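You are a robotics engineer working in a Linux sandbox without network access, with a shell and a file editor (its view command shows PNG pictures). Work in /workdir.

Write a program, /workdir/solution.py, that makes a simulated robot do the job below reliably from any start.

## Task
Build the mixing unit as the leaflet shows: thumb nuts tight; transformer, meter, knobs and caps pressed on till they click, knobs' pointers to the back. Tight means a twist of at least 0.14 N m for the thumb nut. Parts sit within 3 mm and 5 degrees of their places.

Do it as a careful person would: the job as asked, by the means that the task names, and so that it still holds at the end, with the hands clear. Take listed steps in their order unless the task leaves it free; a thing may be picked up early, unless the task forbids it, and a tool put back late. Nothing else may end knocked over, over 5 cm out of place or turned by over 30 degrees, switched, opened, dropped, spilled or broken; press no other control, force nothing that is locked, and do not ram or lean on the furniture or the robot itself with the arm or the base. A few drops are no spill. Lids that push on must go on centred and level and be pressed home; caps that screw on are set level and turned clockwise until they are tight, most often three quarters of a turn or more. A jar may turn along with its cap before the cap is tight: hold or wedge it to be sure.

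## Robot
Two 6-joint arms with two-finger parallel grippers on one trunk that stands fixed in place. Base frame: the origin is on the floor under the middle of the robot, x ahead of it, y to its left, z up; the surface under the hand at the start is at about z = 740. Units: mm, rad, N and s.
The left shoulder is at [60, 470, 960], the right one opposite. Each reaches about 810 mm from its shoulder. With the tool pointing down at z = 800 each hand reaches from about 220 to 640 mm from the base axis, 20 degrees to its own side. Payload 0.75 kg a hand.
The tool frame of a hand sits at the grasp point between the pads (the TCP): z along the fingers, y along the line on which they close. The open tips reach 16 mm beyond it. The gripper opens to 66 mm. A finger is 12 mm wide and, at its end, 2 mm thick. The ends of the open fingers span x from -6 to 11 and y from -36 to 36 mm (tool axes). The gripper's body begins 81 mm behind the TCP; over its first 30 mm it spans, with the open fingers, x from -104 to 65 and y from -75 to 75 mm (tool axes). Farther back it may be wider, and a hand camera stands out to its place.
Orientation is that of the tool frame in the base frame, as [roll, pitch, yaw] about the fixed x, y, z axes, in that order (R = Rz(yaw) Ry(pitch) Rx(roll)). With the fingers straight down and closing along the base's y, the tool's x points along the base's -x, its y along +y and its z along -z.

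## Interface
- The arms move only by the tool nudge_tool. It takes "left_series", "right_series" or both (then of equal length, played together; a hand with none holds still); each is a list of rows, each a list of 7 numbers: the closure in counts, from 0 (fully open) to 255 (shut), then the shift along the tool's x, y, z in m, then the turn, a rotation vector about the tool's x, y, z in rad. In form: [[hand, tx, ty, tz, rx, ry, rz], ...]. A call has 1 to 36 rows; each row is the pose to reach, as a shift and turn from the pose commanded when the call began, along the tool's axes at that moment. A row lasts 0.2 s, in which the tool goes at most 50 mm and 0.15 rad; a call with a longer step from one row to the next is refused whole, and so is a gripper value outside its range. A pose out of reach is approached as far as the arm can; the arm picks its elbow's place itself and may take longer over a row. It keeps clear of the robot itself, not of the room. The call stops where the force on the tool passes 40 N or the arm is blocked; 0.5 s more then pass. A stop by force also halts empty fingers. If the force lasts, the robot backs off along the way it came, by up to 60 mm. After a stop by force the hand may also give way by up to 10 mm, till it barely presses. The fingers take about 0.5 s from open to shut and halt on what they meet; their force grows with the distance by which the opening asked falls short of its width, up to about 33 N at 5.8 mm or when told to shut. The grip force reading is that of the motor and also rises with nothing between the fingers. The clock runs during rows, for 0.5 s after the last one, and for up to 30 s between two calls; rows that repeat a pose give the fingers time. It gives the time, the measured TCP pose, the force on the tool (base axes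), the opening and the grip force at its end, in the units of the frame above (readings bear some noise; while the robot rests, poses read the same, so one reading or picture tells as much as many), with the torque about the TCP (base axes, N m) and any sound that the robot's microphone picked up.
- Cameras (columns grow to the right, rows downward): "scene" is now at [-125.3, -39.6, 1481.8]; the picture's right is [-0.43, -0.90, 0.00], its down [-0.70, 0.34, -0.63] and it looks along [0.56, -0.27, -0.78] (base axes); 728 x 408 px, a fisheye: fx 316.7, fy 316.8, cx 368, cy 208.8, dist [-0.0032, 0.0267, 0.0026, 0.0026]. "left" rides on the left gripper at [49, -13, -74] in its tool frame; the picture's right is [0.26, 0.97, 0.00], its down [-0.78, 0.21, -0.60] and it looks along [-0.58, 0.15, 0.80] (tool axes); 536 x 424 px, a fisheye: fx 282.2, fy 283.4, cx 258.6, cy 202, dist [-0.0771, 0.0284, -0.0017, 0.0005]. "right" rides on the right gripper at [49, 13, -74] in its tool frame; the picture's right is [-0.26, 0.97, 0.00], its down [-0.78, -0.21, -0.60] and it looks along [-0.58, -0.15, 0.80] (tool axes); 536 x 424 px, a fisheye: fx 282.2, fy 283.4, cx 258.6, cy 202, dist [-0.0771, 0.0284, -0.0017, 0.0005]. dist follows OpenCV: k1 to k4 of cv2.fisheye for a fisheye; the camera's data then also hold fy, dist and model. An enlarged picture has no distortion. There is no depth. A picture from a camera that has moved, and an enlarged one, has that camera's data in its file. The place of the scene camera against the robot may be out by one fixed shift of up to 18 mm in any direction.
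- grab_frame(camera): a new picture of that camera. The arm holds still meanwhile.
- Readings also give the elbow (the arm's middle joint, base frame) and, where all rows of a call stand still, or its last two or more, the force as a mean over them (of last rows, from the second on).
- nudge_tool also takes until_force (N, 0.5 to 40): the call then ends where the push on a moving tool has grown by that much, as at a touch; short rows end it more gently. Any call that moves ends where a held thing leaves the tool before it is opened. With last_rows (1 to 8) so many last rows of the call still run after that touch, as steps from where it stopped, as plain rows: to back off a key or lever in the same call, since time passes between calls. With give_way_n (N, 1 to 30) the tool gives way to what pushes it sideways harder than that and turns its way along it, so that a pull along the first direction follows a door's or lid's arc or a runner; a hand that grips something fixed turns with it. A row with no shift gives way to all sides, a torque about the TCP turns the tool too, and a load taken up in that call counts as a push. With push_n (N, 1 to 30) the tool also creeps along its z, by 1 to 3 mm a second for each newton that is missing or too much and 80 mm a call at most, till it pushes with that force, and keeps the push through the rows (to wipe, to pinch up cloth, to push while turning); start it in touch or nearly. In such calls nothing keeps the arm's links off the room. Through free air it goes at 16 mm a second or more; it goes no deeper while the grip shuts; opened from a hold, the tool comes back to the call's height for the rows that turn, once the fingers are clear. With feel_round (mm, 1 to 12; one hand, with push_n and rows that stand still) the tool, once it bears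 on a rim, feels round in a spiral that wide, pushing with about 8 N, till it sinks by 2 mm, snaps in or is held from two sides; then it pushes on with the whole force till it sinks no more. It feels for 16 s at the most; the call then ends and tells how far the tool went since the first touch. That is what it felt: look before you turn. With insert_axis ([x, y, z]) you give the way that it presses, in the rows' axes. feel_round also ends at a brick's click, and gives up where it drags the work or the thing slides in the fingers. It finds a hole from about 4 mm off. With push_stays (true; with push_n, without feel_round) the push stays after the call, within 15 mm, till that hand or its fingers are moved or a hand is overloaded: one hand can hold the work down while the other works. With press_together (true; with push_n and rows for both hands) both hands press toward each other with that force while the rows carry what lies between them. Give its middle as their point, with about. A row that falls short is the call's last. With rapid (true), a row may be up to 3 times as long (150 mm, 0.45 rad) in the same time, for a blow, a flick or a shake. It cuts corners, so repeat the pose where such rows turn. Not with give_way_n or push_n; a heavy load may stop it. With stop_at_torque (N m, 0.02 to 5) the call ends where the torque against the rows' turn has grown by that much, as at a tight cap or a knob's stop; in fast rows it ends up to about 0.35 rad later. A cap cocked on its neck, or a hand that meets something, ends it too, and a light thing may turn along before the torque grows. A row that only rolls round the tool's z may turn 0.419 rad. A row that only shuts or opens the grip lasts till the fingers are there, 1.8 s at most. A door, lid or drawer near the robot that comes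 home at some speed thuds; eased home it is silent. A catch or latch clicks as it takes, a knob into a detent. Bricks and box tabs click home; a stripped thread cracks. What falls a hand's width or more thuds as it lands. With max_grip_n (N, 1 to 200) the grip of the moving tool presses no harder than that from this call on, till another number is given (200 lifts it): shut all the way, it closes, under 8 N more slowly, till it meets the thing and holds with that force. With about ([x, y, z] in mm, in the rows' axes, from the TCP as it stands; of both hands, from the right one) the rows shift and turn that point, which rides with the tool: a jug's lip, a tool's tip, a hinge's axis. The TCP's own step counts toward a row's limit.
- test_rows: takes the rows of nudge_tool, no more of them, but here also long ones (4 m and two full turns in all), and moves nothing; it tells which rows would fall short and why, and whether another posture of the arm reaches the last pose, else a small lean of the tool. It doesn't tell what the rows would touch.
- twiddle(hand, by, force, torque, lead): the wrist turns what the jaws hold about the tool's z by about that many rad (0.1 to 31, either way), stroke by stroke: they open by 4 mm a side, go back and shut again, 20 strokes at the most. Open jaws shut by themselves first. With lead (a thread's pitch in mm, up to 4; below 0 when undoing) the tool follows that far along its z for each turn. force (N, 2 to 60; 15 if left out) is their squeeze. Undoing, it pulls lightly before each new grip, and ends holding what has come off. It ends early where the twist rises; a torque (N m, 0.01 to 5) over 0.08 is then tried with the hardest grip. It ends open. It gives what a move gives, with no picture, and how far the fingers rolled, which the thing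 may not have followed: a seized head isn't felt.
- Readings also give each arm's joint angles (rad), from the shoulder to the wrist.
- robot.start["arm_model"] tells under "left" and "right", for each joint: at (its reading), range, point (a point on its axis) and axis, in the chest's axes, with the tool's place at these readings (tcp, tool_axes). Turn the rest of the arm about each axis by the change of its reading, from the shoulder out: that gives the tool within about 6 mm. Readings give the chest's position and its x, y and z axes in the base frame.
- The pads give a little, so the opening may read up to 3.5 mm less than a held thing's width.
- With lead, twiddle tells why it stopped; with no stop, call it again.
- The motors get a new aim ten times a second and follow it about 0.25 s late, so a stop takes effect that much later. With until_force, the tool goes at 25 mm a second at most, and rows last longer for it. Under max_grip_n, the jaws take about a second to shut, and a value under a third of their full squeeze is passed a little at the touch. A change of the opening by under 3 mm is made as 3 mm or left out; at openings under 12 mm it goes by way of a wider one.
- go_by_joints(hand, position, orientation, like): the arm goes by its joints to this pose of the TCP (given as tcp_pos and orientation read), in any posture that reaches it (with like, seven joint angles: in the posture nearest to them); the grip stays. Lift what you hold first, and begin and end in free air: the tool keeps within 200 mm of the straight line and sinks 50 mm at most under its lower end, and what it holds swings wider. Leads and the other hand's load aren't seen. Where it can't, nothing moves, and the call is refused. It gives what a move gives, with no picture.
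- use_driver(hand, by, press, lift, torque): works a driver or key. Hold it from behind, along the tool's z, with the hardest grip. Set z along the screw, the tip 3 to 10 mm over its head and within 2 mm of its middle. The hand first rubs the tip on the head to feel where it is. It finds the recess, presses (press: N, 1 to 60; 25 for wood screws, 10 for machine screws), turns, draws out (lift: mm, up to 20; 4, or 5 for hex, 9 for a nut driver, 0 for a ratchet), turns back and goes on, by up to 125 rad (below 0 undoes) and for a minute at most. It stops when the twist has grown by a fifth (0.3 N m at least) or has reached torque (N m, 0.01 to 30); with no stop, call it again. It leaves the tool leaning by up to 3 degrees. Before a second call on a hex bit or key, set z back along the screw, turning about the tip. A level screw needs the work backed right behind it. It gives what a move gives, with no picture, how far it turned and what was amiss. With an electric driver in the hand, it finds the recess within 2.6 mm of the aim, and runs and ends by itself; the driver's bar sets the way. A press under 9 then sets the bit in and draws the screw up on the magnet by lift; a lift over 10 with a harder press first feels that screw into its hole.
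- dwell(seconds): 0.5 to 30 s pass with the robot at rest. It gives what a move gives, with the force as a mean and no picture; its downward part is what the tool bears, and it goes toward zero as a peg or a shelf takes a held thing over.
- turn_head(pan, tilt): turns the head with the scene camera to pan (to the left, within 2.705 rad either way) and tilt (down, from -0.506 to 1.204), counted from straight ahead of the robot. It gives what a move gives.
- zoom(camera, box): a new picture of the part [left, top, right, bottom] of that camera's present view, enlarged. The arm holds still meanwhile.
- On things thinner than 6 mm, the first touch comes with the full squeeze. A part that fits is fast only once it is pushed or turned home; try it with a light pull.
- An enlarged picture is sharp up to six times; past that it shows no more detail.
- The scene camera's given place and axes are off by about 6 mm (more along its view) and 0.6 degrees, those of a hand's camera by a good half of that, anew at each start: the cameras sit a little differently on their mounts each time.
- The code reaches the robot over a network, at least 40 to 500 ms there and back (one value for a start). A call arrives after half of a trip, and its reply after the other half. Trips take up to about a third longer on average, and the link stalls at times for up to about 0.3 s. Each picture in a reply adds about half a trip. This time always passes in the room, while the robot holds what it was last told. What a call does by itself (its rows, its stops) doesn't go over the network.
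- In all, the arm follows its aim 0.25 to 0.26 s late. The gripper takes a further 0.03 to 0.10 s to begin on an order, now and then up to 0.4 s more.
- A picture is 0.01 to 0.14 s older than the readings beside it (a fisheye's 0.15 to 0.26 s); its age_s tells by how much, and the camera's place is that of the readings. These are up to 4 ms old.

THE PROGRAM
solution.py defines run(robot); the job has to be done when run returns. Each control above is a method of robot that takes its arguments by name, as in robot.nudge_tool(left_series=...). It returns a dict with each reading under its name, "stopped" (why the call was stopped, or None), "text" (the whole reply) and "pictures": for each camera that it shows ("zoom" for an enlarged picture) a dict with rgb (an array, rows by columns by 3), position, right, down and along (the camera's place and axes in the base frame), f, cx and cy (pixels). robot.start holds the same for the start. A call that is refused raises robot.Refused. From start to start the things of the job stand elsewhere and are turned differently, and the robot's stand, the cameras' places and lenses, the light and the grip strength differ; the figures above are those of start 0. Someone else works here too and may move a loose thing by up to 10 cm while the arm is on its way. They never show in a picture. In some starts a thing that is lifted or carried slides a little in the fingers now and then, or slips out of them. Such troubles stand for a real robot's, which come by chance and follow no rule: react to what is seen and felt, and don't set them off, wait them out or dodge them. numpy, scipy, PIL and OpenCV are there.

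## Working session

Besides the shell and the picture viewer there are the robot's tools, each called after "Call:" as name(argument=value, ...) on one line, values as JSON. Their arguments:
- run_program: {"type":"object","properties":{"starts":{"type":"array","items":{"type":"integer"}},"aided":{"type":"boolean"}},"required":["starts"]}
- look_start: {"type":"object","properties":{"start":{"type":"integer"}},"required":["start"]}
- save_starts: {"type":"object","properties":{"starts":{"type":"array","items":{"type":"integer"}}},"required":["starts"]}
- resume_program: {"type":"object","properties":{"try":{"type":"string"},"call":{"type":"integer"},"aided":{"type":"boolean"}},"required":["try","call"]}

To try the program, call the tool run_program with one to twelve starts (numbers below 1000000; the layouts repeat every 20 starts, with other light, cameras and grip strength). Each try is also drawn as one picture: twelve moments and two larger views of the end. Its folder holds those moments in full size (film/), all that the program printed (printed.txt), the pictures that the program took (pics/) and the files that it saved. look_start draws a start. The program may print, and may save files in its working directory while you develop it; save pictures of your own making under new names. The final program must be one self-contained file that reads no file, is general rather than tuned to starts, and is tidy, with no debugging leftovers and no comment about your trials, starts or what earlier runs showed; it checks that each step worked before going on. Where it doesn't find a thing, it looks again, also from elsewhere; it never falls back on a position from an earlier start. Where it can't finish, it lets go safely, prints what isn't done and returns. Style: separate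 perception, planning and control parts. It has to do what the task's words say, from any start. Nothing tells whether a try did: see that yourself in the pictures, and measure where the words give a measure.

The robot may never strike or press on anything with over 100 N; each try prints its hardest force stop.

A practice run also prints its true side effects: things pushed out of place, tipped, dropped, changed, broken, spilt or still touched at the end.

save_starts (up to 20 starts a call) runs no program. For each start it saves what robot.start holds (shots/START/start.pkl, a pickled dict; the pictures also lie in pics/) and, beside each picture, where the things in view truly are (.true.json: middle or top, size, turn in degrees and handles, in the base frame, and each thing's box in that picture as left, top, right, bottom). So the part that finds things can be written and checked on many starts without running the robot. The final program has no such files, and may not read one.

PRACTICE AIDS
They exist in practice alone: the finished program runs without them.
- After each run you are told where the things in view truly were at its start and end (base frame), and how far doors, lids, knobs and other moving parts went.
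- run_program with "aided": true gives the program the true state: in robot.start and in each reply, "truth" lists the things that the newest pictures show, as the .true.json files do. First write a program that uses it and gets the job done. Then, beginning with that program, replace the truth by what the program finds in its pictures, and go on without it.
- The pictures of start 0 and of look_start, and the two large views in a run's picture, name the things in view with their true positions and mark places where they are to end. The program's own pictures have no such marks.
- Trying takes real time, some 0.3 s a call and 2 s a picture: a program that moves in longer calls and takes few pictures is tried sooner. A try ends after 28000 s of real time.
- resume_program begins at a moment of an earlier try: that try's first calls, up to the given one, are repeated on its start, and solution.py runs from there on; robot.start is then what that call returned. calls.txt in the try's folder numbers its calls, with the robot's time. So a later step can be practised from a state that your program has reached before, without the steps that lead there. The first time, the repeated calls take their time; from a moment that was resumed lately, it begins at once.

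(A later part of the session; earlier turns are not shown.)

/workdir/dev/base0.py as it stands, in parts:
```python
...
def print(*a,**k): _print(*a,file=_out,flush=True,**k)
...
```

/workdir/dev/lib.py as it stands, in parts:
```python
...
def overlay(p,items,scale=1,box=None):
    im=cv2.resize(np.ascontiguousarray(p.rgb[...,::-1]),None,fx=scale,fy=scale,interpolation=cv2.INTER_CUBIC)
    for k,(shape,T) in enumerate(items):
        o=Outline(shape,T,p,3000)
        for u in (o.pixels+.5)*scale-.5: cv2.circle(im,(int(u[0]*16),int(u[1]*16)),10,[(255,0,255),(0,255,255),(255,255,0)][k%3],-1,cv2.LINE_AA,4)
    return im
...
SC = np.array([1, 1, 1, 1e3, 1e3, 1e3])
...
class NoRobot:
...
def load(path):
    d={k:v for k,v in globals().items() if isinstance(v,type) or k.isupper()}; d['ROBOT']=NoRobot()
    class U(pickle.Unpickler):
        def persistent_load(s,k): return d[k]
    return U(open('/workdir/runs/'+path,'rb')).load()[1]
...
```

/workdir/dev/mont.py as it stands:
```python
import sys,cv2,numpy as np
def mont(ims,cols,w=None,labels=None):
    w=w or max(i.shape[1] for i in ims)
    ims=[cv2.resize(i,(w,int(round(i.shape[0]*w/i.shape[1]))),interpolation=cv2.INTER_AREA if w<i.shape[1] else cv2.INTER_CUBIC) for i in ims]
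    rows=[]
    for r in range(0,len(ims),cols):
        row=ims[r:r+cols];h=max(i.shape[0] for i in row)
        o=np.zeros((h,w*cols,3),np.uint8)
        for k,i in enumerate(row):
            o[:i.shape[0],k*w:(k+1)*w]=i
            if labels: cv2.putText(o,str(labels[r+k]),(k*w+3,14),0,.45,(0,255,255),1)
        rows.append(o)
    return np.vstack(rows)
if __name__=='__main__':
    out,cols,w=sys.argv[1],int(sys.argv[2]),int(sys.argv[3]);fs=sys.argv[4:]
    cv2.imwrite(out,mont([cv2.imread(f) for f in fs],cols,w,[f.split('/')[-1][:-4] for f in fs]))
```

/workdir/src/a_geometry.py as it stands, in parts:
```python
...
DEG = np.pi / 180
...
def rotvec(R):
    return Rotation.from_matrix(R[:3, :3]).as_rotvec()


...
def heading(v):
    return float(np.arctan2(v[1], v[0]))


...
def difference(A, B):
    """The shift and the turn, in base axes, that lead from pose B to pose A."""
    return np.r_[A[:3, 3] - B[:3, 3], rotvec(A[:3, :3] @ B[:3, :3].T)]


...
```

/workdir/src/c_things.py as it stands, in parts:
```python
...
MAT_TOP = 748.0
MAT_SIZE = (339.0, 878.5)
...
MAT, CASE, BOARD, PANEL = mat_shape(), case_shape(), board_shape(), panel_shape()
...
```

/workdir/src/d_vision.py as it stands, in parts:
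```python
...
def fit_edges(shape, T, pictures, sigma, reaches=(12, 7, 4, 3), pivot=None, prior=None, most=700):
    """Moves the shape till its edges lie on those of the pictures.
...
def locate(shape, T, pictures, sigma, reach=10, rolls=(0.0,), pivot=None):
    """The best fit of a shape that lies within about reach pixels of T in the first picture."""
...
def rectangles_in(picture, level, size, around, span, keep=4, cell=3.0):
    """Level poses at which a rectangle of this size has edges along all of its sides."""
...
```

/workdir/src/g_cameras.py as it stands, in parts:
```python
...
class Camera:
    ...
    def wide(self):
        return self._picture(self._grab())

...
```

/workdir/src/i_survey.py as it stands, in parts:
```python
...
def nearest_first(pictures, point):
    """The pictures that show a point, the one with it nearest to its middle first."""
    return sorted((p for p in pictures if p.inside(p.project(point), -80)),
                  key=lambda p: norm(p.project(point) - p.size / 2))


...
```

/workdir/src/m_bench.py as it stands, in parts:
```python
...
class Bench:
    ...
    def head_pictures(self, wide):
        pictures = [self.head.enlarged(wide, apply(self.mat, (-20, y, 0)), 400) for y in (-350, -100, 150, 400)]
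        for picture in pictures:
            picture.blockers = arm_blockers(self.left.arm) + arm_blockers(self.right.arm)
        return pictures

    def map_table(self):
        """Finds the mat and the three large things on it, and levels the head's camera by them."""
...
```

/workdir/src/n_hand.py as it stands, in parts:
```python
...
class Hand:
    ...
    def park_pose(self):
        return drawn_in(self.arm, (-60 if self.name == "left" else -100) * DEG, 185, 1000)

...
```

Call:
run_program(starts=[120,121,125,135], aided=true)

```text
start 120: the program ran to its end; ended at 200 s after 171 calls; force stops 0; side effects: none; picture: runs/032_start120/film.png
truly, at the start (base frame, mm): circuit board middle [534.0, -43.0, 771.0], turned -90.0 degrees; mixing unit panel middle [529.0, -648.0, 766.0], turned -90.0 degrees; copper transformer middle [417.0, -36.0, 760.0], turned 88.0 degrees; level meter middle [297.0, 103.0, 757.0], turned -176.0 degrees; gain knob middle [349.0, -784.0, 756.0], turned -118.0 degrees; fader cap middle [309.0, -694.0, 755.0], turned 131.0 degrees; thumb nut middle [348.0, 78.0, 754.0], turned 77.0 degrees; gain knob middle [350.0, -646.0, 756.0], turned -29.0 degrees; fader cap middle [340.0, -536.0, 755.0], turned -75.0 degrees; thumb nut middle [318.0, -101.0, 754.0], turned -154.0 degrees; gain knob middle [306.0, -810.0, 750.0], turned 0.0 degrees; fader cap middle [416.0, -798.0, 752.0], turned -160.0 degrees; thumb nut middle [405.0, 90.0, 754.0], turned -175.0 degrees; gain knob middle [391.0, -692.0, 756.0], turned 2.0 degrees; fader cap middle [297.0, -589.0, 755.0], turned -91.0 degrees; thumb nut middle [375.0, 37.0, 754.0], turned 69.0 degrees
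truly, at the end (base frame, mm): circuit board middle [544.0, -96.0, 771.0], turned -89.0 degrees; mixing unit panel middle [529.0, -648.0, 766.0], turned -90.0 degrees; copper transformer middle [417.0, -36.0, 760.0], turned 88.0 degrees; level meter middle [297.0, 103.0, 757.0], turned -176.0 degrees; gain knob middle [349.0, -784.0, 756.0], turned -118.0 degrees; fader cap middle [309.0, -694.0, 755.0], turned 131.0 degrees; thumb nut middle [348.0, 78.0, 754.0], turned 77.0 degrees; gain knob middle [350.0, -646.0, 756.0], turned -29.0 degrees; fader cap middle [340.0, -536.0, 755.0], turned -75.0 degrees; thumb nut middle [318.0, -101.0, 754.0], turned -154.0 degrees; gain knob middle [306.0, -810.0, 750.0], turned 0.0 degrees; fader cap middle [416.0, -798.0, 752.0], turned -160.0 degrees; thumb nut middle [405.0, 90.0, 754.0], turned -175.0 degrees; gain knob middle [391.0, -692.0, 756.0], turned 2.0 degrees; fader cap middle [297.0, -589.0, 755.0], turned -91.0 degrees; thumb nut middle [375.0, 37.0, 754.0], turned 68.0 degrees
Trouble: the left camera does not see things where the head saw them.
Trouble: the left camera does not see things where the head saw them.
Trouble: the left camera does not see things where the head saw them.
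Trouble: the left camera does not see things where the head saw them.
Trouble: the left camera does not see things where the head saw them.
Not done: the left hand's calibration; the right hand's calibration; the board; the meter at [ 28. -74.]; the transformer at [58. 26.]; the panel; the thumb nut at [ 77. 117.]; the thumb nut at [ -77. -117.]; the thumb nut at [  77. -117.]; the thumb nut at [-77. 117.]; the master knob at [-40. -74.]; the red gain knob at [22. 80.]; the yellow gain knob at [22. 44.]; the green gain knob at [22.  8.]; the blue gain knob at [ 22. -28.]; the red fader cap at [-46.1  80. ]; the yellow fader cap at [-30.1  44. ]; the green fader cap at [-52.1   8. ]; the blue fader cap at [-36.1 -28. ]; the unit's return to its place.

start 121: the program ran to its end; ended at 1136 s after 819 calls; force stops 0; side effects: none; picture: runs/032_start121/film.png
truly, at the start (base frame, mm): circuit board middle [534.0, 57.0, 771.0], turned -90.0 degrees; mixing unit panel middle [529.0, -548.0, 766.0], turned -90.0 degrees; copper transformer middle [443.0, 221.0, 751.0], turned 2.0 degrees; level meter middle [358.0, 116.0, 760.0], turned 151.0 degrees; gain knob middle [292.0, -702.0, 748.0], turned -14.0 degrees; fader cap middle [373.0, -670.0, 755.0], turned 38.0 degrees; thumb nut middle [389.0, 204.0, 750.0], turned -175.0 degrees; gain knob middle [273.0, -499.0, 750.0], turned -97.0 degrees; fader cap middle [346.0, -622.0, 755.0], turned -11.0 degrees; thumb nut middle [395.0, 23.0, 754.0], turned 8.0 degrees; gain knob middle [332.0, -469.0, 756.0], turned -132.0 degrees; fader cap middle [387.0, -439.0, 755.0], turned 117.0 degrees; thumb nut middle [296.0, 85.0, 754.0], turned -162.0 degrees; gain knob middle [301.0, -657.0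, 756.0], turned 135.0 degrees; fader cap middle [410.0, -487.0, 755.0], turned -146.0 degrees; thumb nut middle [317.0, -38.0, 754.0], turned 67.0 degrees
truly, at the end (base frame, mm): circuit board middle [461.0, -249.0, 783.0], turned -91.0 degrees; mixing unit panel middle [548.0, -573.0, 766.0], turned -90.0 degrees; copper transformer middle [443.0, 221.0, 751.0], turned 2.0 degrees; level meter middle [484.0, -323.0, 779.0], turned -91.0 degrees; gain knob middle [292.0, -702.0, 748.0], turned -14.0 degrees; fader cap middle [373.0, -670.0, 755.0], turned 38.0 degrees; thumb nut middle [389.0, 204.0, 750.0], turned -175.0 degrees; gain knob middle [273.0, -499.0, 750.0], turned -97.0 degrees; fader cap middle [346.0, -622.0, 755.0], turned -11.0 degrees; thumb nut middle [395.0, 23.0, 754.0], turned 8.0 degrees; gain knob middle [332.0, -469.0, 756.0], turned -132.0 degrees; fader cap middle [387.0, -439.0, 755.0], turned 116.0 degrees; thumb nut middle [296.0, 85.0, 754.0], turned -162.0 degrees; gain knob middle [301.0, -657.0, 756.0], turned 135.0 degrees; fader cap middle [410.0, -487.0, 755.0], turned -146.0 degrees; thumb nut middle [317.0, -38.0, 754.0], turned 67.0 degrees
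Trouble: the right camera does not see things where the head saw them.
Trouble: the meter has not stayed on its seat.
Trouble: the meter is not where it was.
Trouble: no meter is to be seen.
Trouble: no meter is to be seen.
Trouble: no meter is to be seen.
Not done: the meter at [ 28. -74.]; the transformer at [58. 26.]; the panel; the thumb nut at [ 77. 117.]; the thumb nut at [ -77. -117.]; the thumb nut at [  77. -117.]; the thumb nut at [-77. 117.]; the master knob at [-40. -74.]; the red gain knob at [22. 80.]; the yellow gain knob at [22. 44.]; the green gain knob at [22.  8.]; the blue gain knob at [ 22. -28.]; the red fader cap at [-46.1  80. ]; the yellow fader cap at [-30.1  44. ]; the green fader cap at [-52.1   8. ]; the blue fader cap at [-36.1 -28. ]; the unit's return to its place.

start 125: the program ran to its end; ended at 674 s after 481 calls; force stops 0; side effects: none; picture: runs/032_start125/film.png
truly, at the start (base frame, mm): circuit board middle [584.0, 107.0, 771.0], turned -90.0 degrees; mixing unit panel middle [579.0, -498.0, 766.0], turned -90.0 degrees; copper transformer middle [385.0, 194.0, 760.0], turned 180.0 degrees; level meter middle [435.0, 218.0, 760.0], turned -9.0 degrees; gain knob middle [446.0, -540.0, 756.0], turned 177.0 degrees; fader cap middle [457.0, -504.0, 755.0], turned -122.0 degrees; thumb nut middle [391.0, 238.0, 754.0], turned 170.0 degrees; gain knob middle [453.0, -400.0, 756.0], turned 80.0 degrees; fader cap middle [401.0, -652.0, 747.0], turned 51.0 degrees; thumb nut middle [380.0, 29.0, 754.0], turned -28.0 degrees; gain knob middle [352.0, -625.0, 756.0], turned -73.0 degrees; fader cap middle [398.0, -438.0, 755.0], turned -86.0 degrees; thumb nut middle [351.0, 233.0, 754.0], turned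 -6.0 degrees; gain knob middle [343.0, -565.0, 756.0], turned -171.0 degrees; fader cap middle [377.0, -490.0, 755.0], turned -14.0 degrees; thumb nut middle [350.0, 75.0, 754.0], turned -57.0 degrees
truly, at the end (base frame, mm): circuit board middle [584.0, 107.0, 771.0], turned -90.0 degrees; mixing unit panel middle [579.0, -498.0, 766.0], turned -90.0 degrees; copper transformer middle [385.0, 194.0, 760.0], turned 180.0 degrees; level meter middle [435.0, 218.0, 760.0], turned -9.0 degrees; gain knob middle [446.0, -540.0, 756.0], turned 177.0 degrees; fader cap middle [457.0, -504.0, 755.0], turned -122.0 degrees; thumb nut middle [391.0, 238.0, 754.0], turned 170.0 degrees; gain knob middle [453.0, -400.0, 756.0], turned 80.0 degrees; fader cap middle [401.0, -652.0, 747.0], turned 51.0 degrees; thumb nut middle [380.0, 29.0, 754.0], turned -28.0 degrees; gain knob middle [352.0, -625.0, 756.0], turned -73.0 degrees; fader cap middle [398.0, -438.0, 755.0], turned -86.0 degrees; thumb nut middle [351.0, 233.0, 754.0], turned -6.0 degrees; gain knob middle [343.0, -565.0, 756.0], turned -171.0 degrees; fader cap middle [377.0, -490.0, 755.0], turned -14.0 degrees; thumb nut middle [350.0, 75.0, 754.0], turned -57.0 degrees
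Trouble: the left camera does not see things where the head saw them.
Trouble: the left camera does not see things where the head saw them.
Trouble: the left camera does not see things where the head saw them.
Trouble: the left camera does not see things where the head saw them.
Trouble: the right camera does not see things where the head saw them.
Trouble: the right camera does not see things where the head saw them.
Trouble: the right camera does not see things where the head saw them.
Trouble: the right camera does not see things where the head saw them.
Trouble: the right camera does not see things where the head saw them.
Not done: the right hand's calibration; the board; the meter at [ 28. -74.]; the transformer at [58. 26.]; the panel; the thumb nut at [ 77. 117.]; the thumb nut at [ -77. -117.]; the thumb nut at [  77. -117.]; the thumb nut at [-77. 117.]; the master knob at [-40. -74.]; the red gain knob at [22. 80.]; the yellow gain knob at [22. 44.]; the green gain knob at [22.  8.]; the blue gain knob at [ 22. -28.]; the red fader cap at [-46.1  80. ]; the yellow fader cap at [-30.1  44. ]; the green fader cap at [-52.1   8. ]; the blue fader cap at [-36.1 -28. ]; the unit's return to its place.

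start 135: the program ran to its end; ended at 1061 s after 802 calls; force stops 1, the hardest at 44 N; side effects: mx panel is still touched; picture: runs/032_start135/film.png
truly, at the start (base frame, mm): circuit board middle [534.0, 157.0, 771.0], turned -90.0 degrees; mixing unit panel middle [529.0, -448.0, 766.0], turned -90.0 degrees; copper transformer middle [408.0, 110.0, 760.0], turned -108.0 degrees; level meter middle [341.0, 338.0, 752.0], turned 75.0 degrees; gain knob middle [397.0, -519.0, 756.0], turned -39.0 degrees; fader cap middle [354.0, -556.0, 755.0], turned -56.0 degrees; thumb nut middle [306.0, 110.0, 754.0], turned 148.0 degrees; gain knob middle [362.0, -333.0, 756.0], turned 29.0 degrees; fader cap middle [369.0, -383.0, 755.0], turned 38.0 degrees; thumb nut middle [383.0, 172.0, 754.0], turned -14.0 degrees; gain knob middle [307.0, -584.0, 756.0], turned -21.0 degrees; fader cap middle [358.0, -513.0, 755.0], turned -81.0 degrees; thumb nut middle [359.0, 280.0, 754.0], turned 99.0 degrees; gain knob middle [414.0, -388.0, 756.0], turned 163.0 degrees; fader cap middle [301.0, -367.0, 755.0], turned 147.0 degrees; thumb nut middle [440.0, 303.0, 750.0], turned -3.0 degrees
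truly, at the end (base frame, mm): circuit board middle [370.0, -158.0, 783.0], turned -99.0 degrees; mixing unit panel middle [550.0, -460.0, 818.0], turned -101.0 degrees; copper transformer middle [432.0, -142.0, 774.0], turned -140.0 degrees; level meter middle [386.0, -236.0, 779.0], turned -100.0 degrees; gain knob middle [397.0, -519.0, 756.0], turned -39.0 degrees; fader cap middle [354.0, -556.0, 755.0], turned -56.0 degrees; thumb nut middle [306.0, 110.0, 754.0], turned 148.0 degrees; gain knob middle [362.0, -333.0, 756.0], turned 29.0 degrees; fader cap middle [369.0, -383.0, 755.0], turned 38.0 degrees; thumb nut middle [383.0, 172.0, 754.0], turned -14.0 degrees; gain knob middle [307.0, -584.0, 756.0], turned -21.0 degrees; fader cap middle [358.0, -513.0, 755.0], turned -81.0 degrees; thumb nut middle [359.0, 280.0, 754.0], turned 99.0 degrees; gain knob middle [414.0, -388.0, 756.0], turned 163.0 degrees; fader cap middle [301.0, -367.0, 755.0], turned 147.0 degrees; thumb nut middle [440.0, 303.0, 750.0], turned -3.0 degrees
truly, parts that move: teal mailer front wall turns from 90 (shut) to 0 (open) degrees: 0 at the start, 0 to 0 on the way, 0 at the end; teal mailer left front ear turns from 90 (shut) to 0 (open) degrees: -0 at the start, -0 to -0 on the way, -0 at the end
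Trouble: the case is not where it was.
Trouble: no meter is to be seen.
Trouble: the transformer is not where it was.
Trouble: the transformer has not gone home.
Trouble: the panel is not in the hand as it should be.
Trouble: the panel is not in the hand as it should be.
Trouble: the panel is not in the hand as it should be.
Trouble: the panel is not in the hand as it should be.
Trouble: the panel is not in the hand as it should be.
Not done: the panel; the thumb nut at [ 77. 117.]; the thumb nut at [ -77. -117.]; the thumb nut at [  77. -117.]; the thumb nut at [-77. 117.]; the master knob at [-40. -74.]; the red gain knob at [22. 80.]; the yellow gain knob at [22. 44.]; the green gain knob at [22.  8.]; the blue gain knob at [ 22. -28.]; the red fader cap at [-46.1  80. ]; the yellow fader cap at [-30.1  44. ]; the green fader cap at [-52.1   8. ]; the blue fader cap at [-36.1 -28. ]; the unit's return to its place.
Trouble: the panel is not in the hand as it should be.
Trouble: the panel is not in the hand as it should be.
Trouble: the panel is not in the hand as it should be.
Trouble: the panel is not in the hand as it should be.
Trouble: the panel is not in the hand as it should be.
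```

```bash
cd /workdir; cat > dev/t <<'E'
#!/bin/bash
# t RUN : steps and troubles of each start of a run
for d in /workdir/runs/$1_start*; do echo "== $(basename $d) $(tail -1 $d/out.txt | cut -c1-60) dips $(grep -c ' dip (' $d/out.txt) relays $(grep -c '] relay' $d/out.txt)"; awk '/STEP/{s=$4} /TROUBLE|>> .*(left the tool|thud|crack|leant|force)/{print "  step",s,$0}' $d/out.txt | cut -c1-${W:-170} | head -${N:-14}; grep -v Trouble $d/printed.txt | tail -${P:-4} | cut -c1-200; done
E
chmod +x dev/t; dev/t 032
```

```text
== 032_start120 [171 252s] END 0 dips 0 relays 0
  step 0 [44 88s] TROUBLE the left camera does not see things where the head saw them
  step 0 [74 151s] TROUBLE the left camera does not see things where the head saw them
  step 0 [105 187s] TROUBLE the left camera does not see things where the head saw them
  step 0 [135 215s] TROUBLE the left camera does not see things where the head saw them
  step 0 [165 243s] TROUBLE the left camera does not see things where the head saw them
Not done: the left hand's calibration; the right hand's calibration; the board; the meter at [ 28. -74.]; the transformer at [58. 26.]; the panel; the thumb nut at [ 77. 117.]; the thumb nut at [ -77.
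== 032_start121 [819 1281s] END 3 dips 2 relays 2
  step 1 [92 148s] TROUBLE the right camera does not see things where the head saw them
  step 3 [300 374s] TROUBLE the meter has not stayed on its seat
  step 3 [423 631s] TROUBLE the meter is not where it was
  step 3 [499 797s] TROUBLE no meter is to be seen
  step 3 [739 1156s] TROUBLE no meter is to be seen
  step 3 [812 1266s] TROUBLE no meter is to be seen
Not done: the meter at [ 28. -74.]; the transformer at [58. 26.]; the panel; the thumb nut at [ 77. 117.]; the thumb nut at [ -77. -117.]; the thumb nut at [  77. -117.]; the thumb nut at [-77. 117.];
== 032_start125 [481 1061s] END 1 dips 0 relays 0
  step 0 [52 110s] TROUBLE the left camera does not see things where the head saw them
  step 0 [99 230s] TROUBLE the left camera does not see things where the head saw them
  step 0 [149 323s] TROUBLE the left camera does not see things where the head saw them
  step 0 [198 417s] TROUBLE the left camera does not see things where the head saw them
  step 1 [290 578s] TROUBLE the right camera does not see things where the head saw them
  step 1 [336 685s] TROUBLE the right camera does not see things where the head saw them
  step 1 [384 796s] TROUBLE the right camera does not see things where the head saw them
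  step 1 [431 905s] TROUBLE the right camera does not see things where the head saw them
  step 1 [475 1010s] TROUBLE the right camera does not see things where the head saw them
Not done: the right hand's calibration; the board; the meter at [ 28. -74.]; the transformer at [58. 26.]; the panel; the thumb nut at [ 77. 117.]; the thumb nut at [ -77. -117.]; the thumb nut at [  
== 032_start135 [802 1084s] END 5 dips 6 relays 7
  step 2 [103 159s] TROUBLE the case is not where it was
  step 3 [382 605s] TROUBLE no meter is to be seen
  step 4 [601 829s] TROUBLE the transformer is not where it was
  step 4 [708 957s] TROUBLE the transformer has not gone home
  step 4 [752 1017s]    >> nudge_tool stopped in row 7 (right hand): the force on the tool passed its limit at 44 N (the readings are from after the stop); the commanded 
  step 5 [783 1051s] TROUBLE the panel is not in the hand as it should be
  step 5 [785 1054s] TROUBLE the panel is not in the hand as it should be
  step 5 [787 1057s] TROUBLE the panel is not in the hand as it should be
  step 5 [789 1060s] TROUBLE the panel is not in the hand as it should be
  step 5 [791 1063s] TROUBLE the panel is not in the hand as it should be
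  step 5 [793 1069s] TROUBLE the panel is not in the hand as it should be
  step 5 [796 1074s] TROUBLE the panel is not in the hand as it should be
  step 5 [798 1077s] TROUBLE the panel is not in the hand as it should be
  step 5 [800 1080s] TROUBLE the panel is not in the hand as it should be
Not done: the panel; the thumb nut at [ 77. 117.]; the thumb nut at [ -77. -117.]; the thumb nut at [  77. -117.]; the thumb nut at [-77. 117.]; the master knob at [-40. -74.]; the red gain knob at [2
```

```bash
cd /workdir; for s in 120 125 121 135; do echo == $s; grep -E "map|mount |misfits|refound" runs/032_start$s/out.txt | cut -c1-190 | head -14; done
```

```text
== 120
[9 14s] map [0.83, 0.87, 0.98]
[19 65s] mount 0.9379455846796424 [-2.66 -0.96 -2.37  6.39  5.55 -0.3 ]
[44 88s] misfits [37.6   1.45  0.9   2.4   1.47  1.07  1.55] hand [  0.11  -0.19  -1.64  -7.23 -12.88   5.22]
[50 94s]    refound case 0.83 [ 0.23  0.11 -0.01  0.07 -0.06 -0.16]
[50 119s]    refound board 0.82 [ 11.18 -52.98  -0.04   0.03   0.02  11.42]
[50 120s]    refound panel 0.97 [ 0.1   0.09  0.01  0.07 -0.1   0.04]
[60 136s] mount 0.8868711913308175 [-2.67 -0.79 -2.32  6.88  6.37  2.22]
[74 151s] misfits [1.   1.67 0.84 0.24 1.88] hand [-1.12 -0.67 -1.64 -7.26 -6.4   3.55]
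[80 157s]    refound case 0.82 [-0.02  0.01 -0.01  0.07 -0.06  0.03]
[80 158s]    refound board 0.82 [-0.02  0.   -0.04  0.03  0.02 -0.03]
[80 159s]    refound panel 0.97 [ 0.01 -0.02  0.01  0.07 -0.1  -0.09]
[90 172s] mount 0.8914985475708862 [-2.53 -0.92 -2.59  6.47  5.83  0.93]
[105 187s] misfits [1.02 1.21 1.01 0.66 0.8 ] hand [-0.6  -0.34 -2.6  -7.21 -7.67  4.55]
[111 193s]    refound case 0.82 [ 0.    0.   -0.01  0.07 -0.06 -0.02]
== 125
[9 15s] map [0.57, 0.86, 0.98]
[22 80s] mount 0.9140669940941144 [-7.32  3.36  2.98  1.23  4.38  0.7 ]
[52 110s] misfits [60.39 19.73 27.72 13.71  2.67  1.55  2.05  1.05  1.55  2.63] hand [ 0.57  0.52  0.36 -3.65 -5.31 10.1 ]
[58 137s]    refound case 0.5 [-7.86  0.01  0.02  0.   -0.05 -3.24]
[58 173s]    refound board 0.6 [ 8.05  1.78  0.03  0.02  0.01 -6.79]
[58 186s]    refound panel 0.6 [10.18 -6.49  0.02 -0.01 -0.01  1.35]
[68 205s] mount 0.9060883402374268 [-7.46  3.47  3.06  2.16  5.25  1.18]
[99 230s] misfits [27.55 11.77  9.31 21.23 18.42  4.94 12.31 37.29] hand [ -0.07  -0.33  -0.33 -37.28  26.77  31.21]
[105 249s]    refound case 0.51 [-7.89  0.04  0.02  0.01 -0.03 -2.92]
[105 267s]    refound board 0.6 [ 8.06  1.76  0.03  0.02  0.01 -6.8 ]
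[105 276s]    refound panel 0.6 [ 0.   -0.06  0.02 -0.01 -0.01 -0.05]
[118 296s] mount 0.9116685371489084 [-7.48  3.48  3.09  2.04  5.27  1.29]
[149 323s] misfits [29.33 14.86 17.82 26.48 17.04  8.52  1.12  6.31 36.38] hand [ 0.    2.38 -3.99 10.32  2.46 12.6 ]
[155 341s]    refound case 0.5 [-7.87  0.01  0.02  0.   -0.05 -3.37]
== 121
[9 16s] map [0.78, 0.85, 0.98]
[22 74s] mount 0.8718559862510179 [-5.86  1.93  1.91  0.02  5.59  1.05]
[51 103s] misfits [1.24 0.6  2.26 3.35 1.81 1.27 1.84 1.75 2.17 1.27] hand [ 0.54  0.3  -2.9  -1.2  -4.65 17.87]
[62 114s] mount 0.9297242836663692 [-4.78 -2.84  6.11 -3.76 10.21 -6.68]
[92 148s] misfits [23.6   2.03  1.47  2.84 17.6   0.92  3.47  3.38  1.01  1.97] hand [  1.19   0.65   0.05   4.97  -7.33 -17.69]
[98 155s]    refound case 0.77 [-0.01 -0.04 -0.02  0.03  0.05  0.07]
[98 156s]    refound board 0.84 [ 0.07  0.08 -0.02  0.02  0.04  0.08]
[98 156s]    refound panel 0.98 [-0.02 -0.06  0.    0.03 -0.02 -0.03]
[108 183s] mount 0.9415171093083932 [-4.87 -2.85  6.26 -3.65 10.32 -6.58]
[138 213s] misfits [23.45  1.74  1.55  1.96  0.33  0.77  3.48  2.27  1.06  1.35] hand [  1.35   0.93  -0.83   4.14  -6.45 -17.77]
[307 381s]    refound case 0.78 [ 0.99 -0.03 -0.03  0.02  0.05 -0.21]
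[307 381s]    refound panel 0.98 [-0.03 -0.    0.01  0.03 -0.02 -0.04]
[352 441s]    refound case 0.79 [ 1.68 -2.35 -0.03  0.02  0.06 -0.42]
[352 442s]    refound panel 0.98 [-0.03 -0.01  0.    0.03 -0.02  0.02]
== 135
[9 11s] map [0.76, 0.83, 0.98]
[20 68s] mount 0.9339506052970172 [ 4.21 -0.43 -0.   -1.08 13.06 -1.1 ]
[50 100s] misfits [0.52 1.02 0.7  0.61 3.81 1.14 0.49 1.02 1.34 0.41] hand [  0.51   1.06  -2.21  -4.24  -7.81 -11.01]
[64 111s] mount 0.8736914261092392 [-0.02 -3.45 -1.55 -0.4   8.39 -4.12]
[95 146s] misfits [0.94 1.31 1.02 1.97 0.69 1.3  1.57 0.88 2.06 1.89] hand [ 0.43  1.7  -2.27  1.36 -8.79  0.62]
[110 187s]    refound case 0.78 [ 10.95  -5.55  -0.     0.01   0.06 -76.26]
[110 187s]    refound board 0.82 [-0.17 -0.15 -0.02  0.01  0.05  0.16]
[110 187s]    refound panel 0.98 [-0.21 -0.16 -0.01  0.03  0.01  0.07]
[310 467s]    refound case 0.81 [ 0.22 -1.34 -0.   -0.01  0.01 -3.85]
[310 468s]    refound panel 0.98 [-0.14 -0.05 -0.01  0.03  0.01 -0.03]
[389 613s]    refound case 0.81 [-0.    0.    0.   -0.01  0.01  0.02]
[389 613s]    refound panel 0.98 [ 0.    0.   -0.01  0.03  0.01 -0.  ]
[608 836s]    refound case 0.81 [ 0.94 -1.73  0.01  0.    0.03 -6.63]
[608 836s]    refound panel 0.98 [-0.09  0.02 -0.01  0.04  0.01  0.01]
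```

View /workdir/runs/032_start120/film.png

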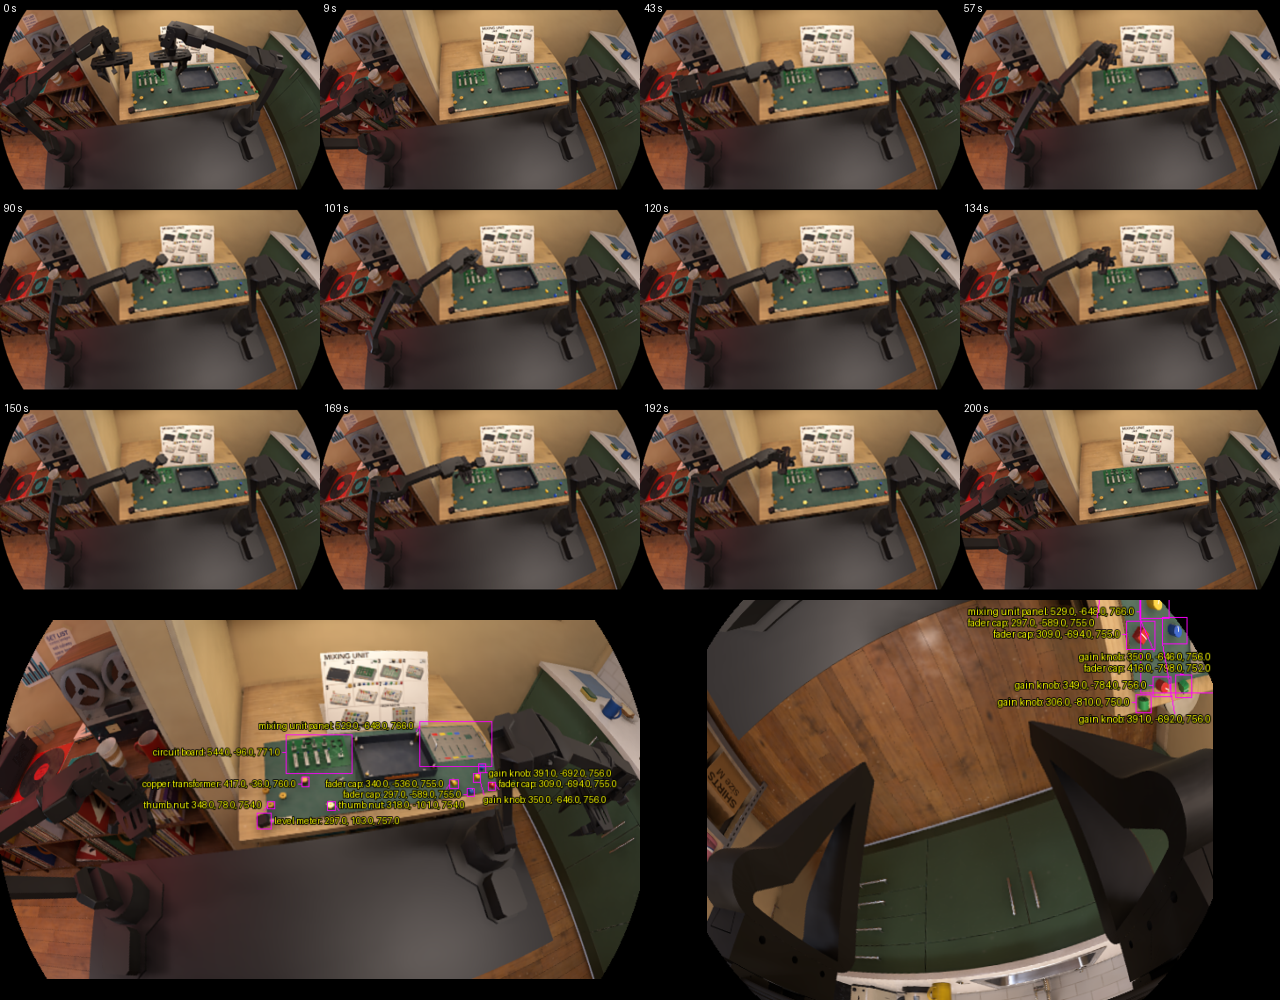

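```bash
cd /workdir && ls runs/032_start125/pics | head -24 | tr '\n' ' '; cat >> dev/lib.py <<'E'
class Replay:
    """hands out the pictures of a run in order"""
    Refused=NoRobot.Refused
    def __init__(s,run,first=1):
        from PIL import Image
        s.start=pickle.load(open('/workdir/shots/1/start.pkl','rb')); s.files=[f for f in sorted(glob.glob(f'/workdir/runs/{run}/pics/*.json'),key=lambda f:int(f.split('/')[-1].split('_')[0])) if int(f.split('/')[-1].split('_')[0])>=first and 'true' not in f]
    def next(s,name):
        from PIL import Image
        f=s.files.pop(0); assert f.endswith(name+'.json'),f
        d=json.load(open(f)); d['rgb']=np.asarray(Image.open(f[:-4]+'png').convert('RGB')); return {'pictures':{name:d}}
    def grab_frame(s,camera): return s.next(camera)
    def zoom(s,camera,box): return s.next('zoom')
E
cat > dev/m1.py <<'E'
exec(open('/workdir/dev/lib.py').read())
b=Bench(Replay(sys.argv[1]))
for h in b.hands: h.arm.read=h.park_pose()
ff=find_fixture
def find_fixture(f,wide,tiles,mat,sg):
    fit=ff(f,wide,tiles,mat,sg); print(f.name,round(fit.score,2),fit.T[:3,3],rotvec(fit.T)/DEG); ims.append(overlay(nearest_first(tiles,fit.T[:3,3])[0],[(f.shape,fit.T)])); return fit
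ims=[]
tiles=b.map_table()
print(b.mat[:3,3],[(f.name,f.T[:3,3],heading(f.T[:,0])/DEG) for f in b.fixtures],difference(b.head.correction,np.eye(4))*SC)
for i,im in enumerate(ims): cv2.imwrite(f'/tmp/m{i}.png',im)
E
cd dev; python3 m1.py 032_start125; python3 mont.py /tmp/r45.png 3 660 /tmp/m0.png /tmp/m1.png /tmp/m2.png
```

```text
000_left.json 000_left.png 000_right.json 000_right.png 000_scene.json 000_scene.png 006_scene.json 006_scene.png 007_zoom.json 007_zoom.png 008_zoom.json 008_zoom.png 009_zoom.json 009_zoom.png 010_zoom.json 010_zoom.png 014_left.json 014_left.png 015_left.json 015_left.png 016_zoom.json 016_zoom.png 018_left.json 018_left.png case 0.57 [ 509.95 -194.06  745.34] [   0.33   -0.32 -179.89]
board 0.86 [553.21 113.03 769.43] [ 0.08  2.63 -0.13]
panel 0.98 [ 546.45 -492.94  770.67] [-0.07  2.51 -0.17]
map [0.57, 0.86, 0.98]
[ 484.34 -213.53  748.  ] [('case', array([ 500.45, -192.73,  747.99]), -179.9463184785177), ('board', array([546.07, 113.54, 748.  ]), -0.09078524899700685), ('panel', array([ 539.93, -493.31,  748.  ]), -0.20770468010096824)] [-93.27  10.19  36.82   6.69  61.19  -0.02]
```

View /tmp/r45.png

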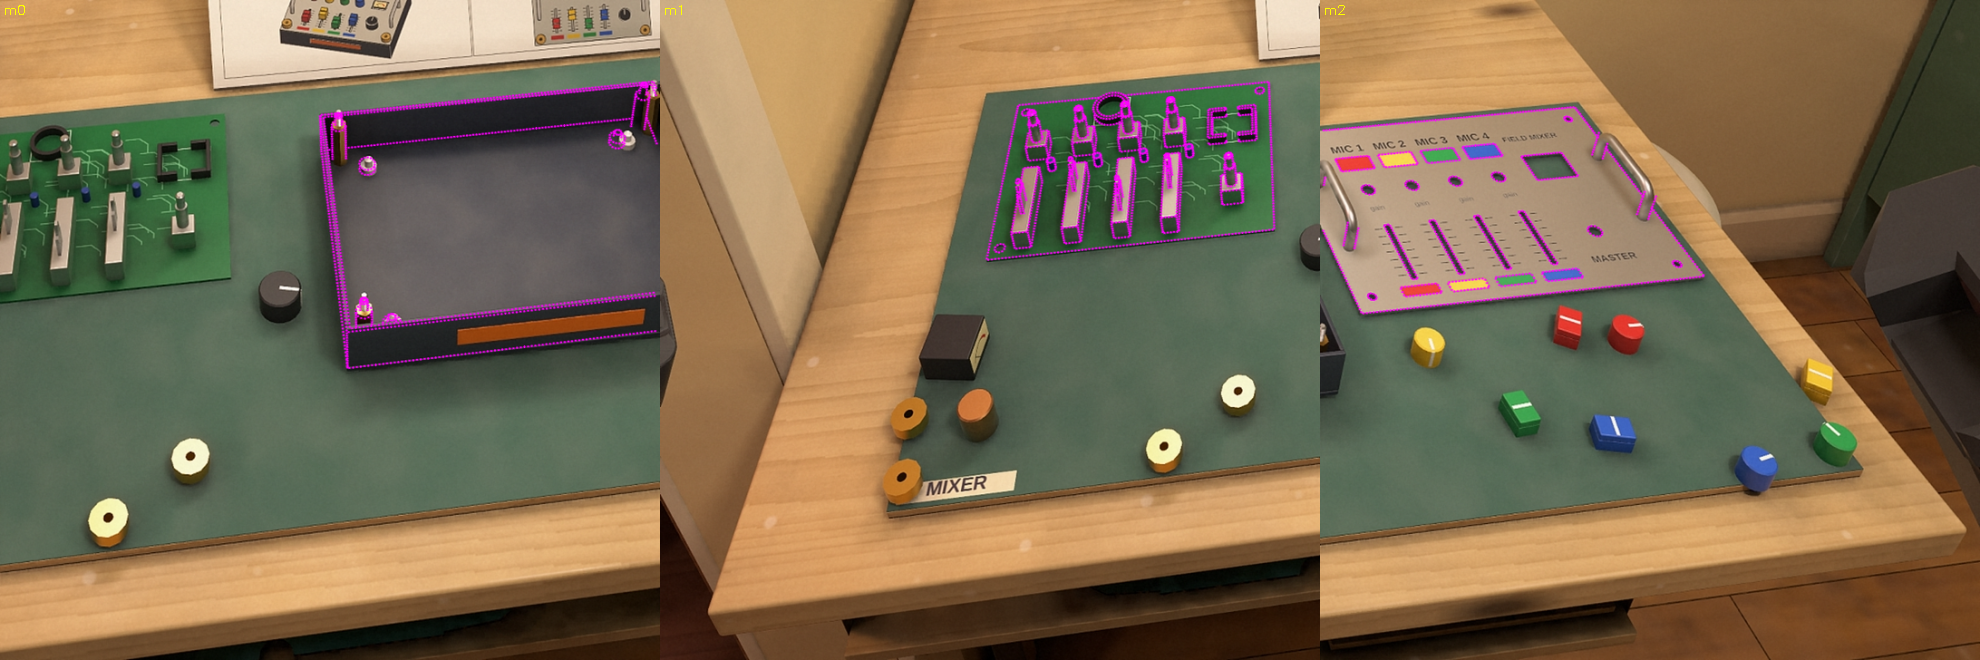

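```bash
cd /workdir && cat > dev/m2.py <<'E'
exec(open('/workdir/dev/lib.py').read())
for run in sys.argv[1:]:
    b=Bench(Replay(run)); wide=b.head.wide()
    Ts=rectangles_in(wide, MAT_TOP, MAT_SIZE, (450, -250), 750, cell=5.0)
    fits=[locate(MAT,T,[wide],[12,12,12,.012,.012,.03],4) for T in Ts]
    print(run,[(round(f.score,2),f.T[:3,3].round().tolist(),(rotvec(f.T)/DEG).round(1).tolist()) for f in fits])
    m=max(fits,key=lambda f:f.score); b.mat=m.T; tiles=b.head_pictures(wide)
    for t in tiles: t.blockers=[]
    f=fit_edges(MAT,m.T,tiles,[12,12,12,.012,.012,.03],(12,8,5,3)); print('   ',round(f.score,2),f.T[:3,3],rotvec(f.T)/DEG)
    if len(sys.argv)==2:
        for i,t in enumerate([wide]+tiles): cv2.imwrite(f'/tmp/m{i}.png',overlay(t,[(MAT,f.T)]))
E
cd dev; python3 m2.py 032_start125; python3 mont.py /tmp/r46.png 3 660 /tmp/m0.png /tmp/m1.png /tmp/m2.png /tmp/m3.png /tmp/m4.png; python3 m2.py 032_start120 032_start121 032_start135 014_start101 014_start103 014_start115 017_start106 | cut -c1-260
```

```text
032_start125 [(0.9, [533.0, -218.0, 739.0], [0.0, -3.4, 0.3]), (0.87, [520.0, -234.0, 758.0], [-0.5, -1.7, -0.1]), (0.86, [527.0, -247.0, 747.0], [-0.3, -2.8, 0.1]), (0.57, [500.0, -215.0, 747.0], [0.7, -0.7, -3.9])]
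    0.87 [ 533.61 -218.9   736.63] [-0.36 -2.93 -0.15]
032_start120 [(0.86, [456.0, -341.0, 755.0], [-0.4, -1.1, 0.7]), (0.83, [471.0, -369.0, 735.0], [0.3, -3.0, 1.1]), (0.83, [459.0, -250.0, 749.0], [-0.3, -1.6, 0.8]), (0.51, [430.0, -336.0, 756.0], [-0.2, 0.1, -3.9])]
    0.88 [ 452.19 -340.49  758.86] [0.05 0.22 0.78]
032_start121 [(0.94, [451.0, -232.0, 749.0], [-0.2, -0.8, 0.1]), (0.51, [427.0, -234.0, 753.0], [0.8, 1.5, -3.2]), (0.85, [449.0, -262.0, 753.0], [-0.0, -0.5, 0.2]), (0.51, [412.0, -233.0, 754.0], [0.2, -0.4, -6.0])]
    0.93 [ 449.61 -234.52  750.42] [0.32 0.2  0.24]
032_start135 [(0.94, [469.0, -148.0, 750.0], [-0.3, -0.5, 0.2]), (0.86, [473.0, -189.0, 745.0], [-0.0, -1.0, 0.4]), (0.54, [447.0, -157.0, 750.0], [1.3, 1.4, -2.7]), (0.85, [466.0, -63.0, 753.0], [-0.4, -0.2, 0.1])]
    0.89 [ 468.09 -150.91  750.05] [0.13 0.28 0.29]
014_start101 [(0.84, [472.0, -272.0, 750.0], [1.5, -2.2, 1.2]), (0.83, [469.0, -302.0, 754.0], [1.5, -1.7, 1.2]), (0.93, [461.0, -243.0, 767.0], [-0.4, -1.5, 0.3]), (0.55, [445.0, -263.0, 754.0], [0.7, -0.1, -3.5])]
    0.94 [ 461.   -245.2   766.07] [-0.1  -0.65  0.3 ]
014_start103 [(0.88, [490.0, -216.0, 748.0], [1.9, -2.3, 1.1]), (0.93, [478.0, -188.0, 767.0], [-0.1, -1.3, 0.1]), (0.83, [496.0, -259.0, 740.0], [1.5, -3.2, 0.9]), (0.51, [460.0, -241.0, 757.0], [1.2, 0.1, -3.0])]
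    0.87 [ 476.59 -190.34  767.67] [ 0.26 -0.82  0.16]
014_start115 [(0.92, [461.0, -138.0, 760.0], [-0.2, -1.0, -0.6]), (0.92, [461.0, -138.0, 760.0], [-0.1, -1.0, -0.6]), (0.85, [466.0, -178.0, 754.0], [0.2, -1.5, -0.4]), (0.56, [443.0, -139.0, 756.0], [0.3, -0.2, -4.2])]
    0.9 [ 460.57 -140.29  759.42] [ 0.27 -0.49 -0.48]Traceback (most recent call last):
  File "/workdir/dev/m2.py", line 3, in <module>
    b=Bench(Replay(run)); wide=b.head.wide()
                               ~~~~~~~~~~~^^
  File "/workdir/src/g_cameras.py", line 28, in wide
    return self._picture(self._grab())
                         ~~~~~~~~~~^^
  File "/workdir/src/g_cameras.py", line 25, in _grab
    return self.robot.grab_frame(camera=self.name)["pictures"][self.name]
           ~~~~~~~~~~~~~~~~~~~~~^^^^^^^^^^^^^^^^^^
  File "<string>", line 72, in grab_frame
  File "<string>", line 70, in next
AssertionError: /workdir/runs/017_start106/pics/110_right.json
```

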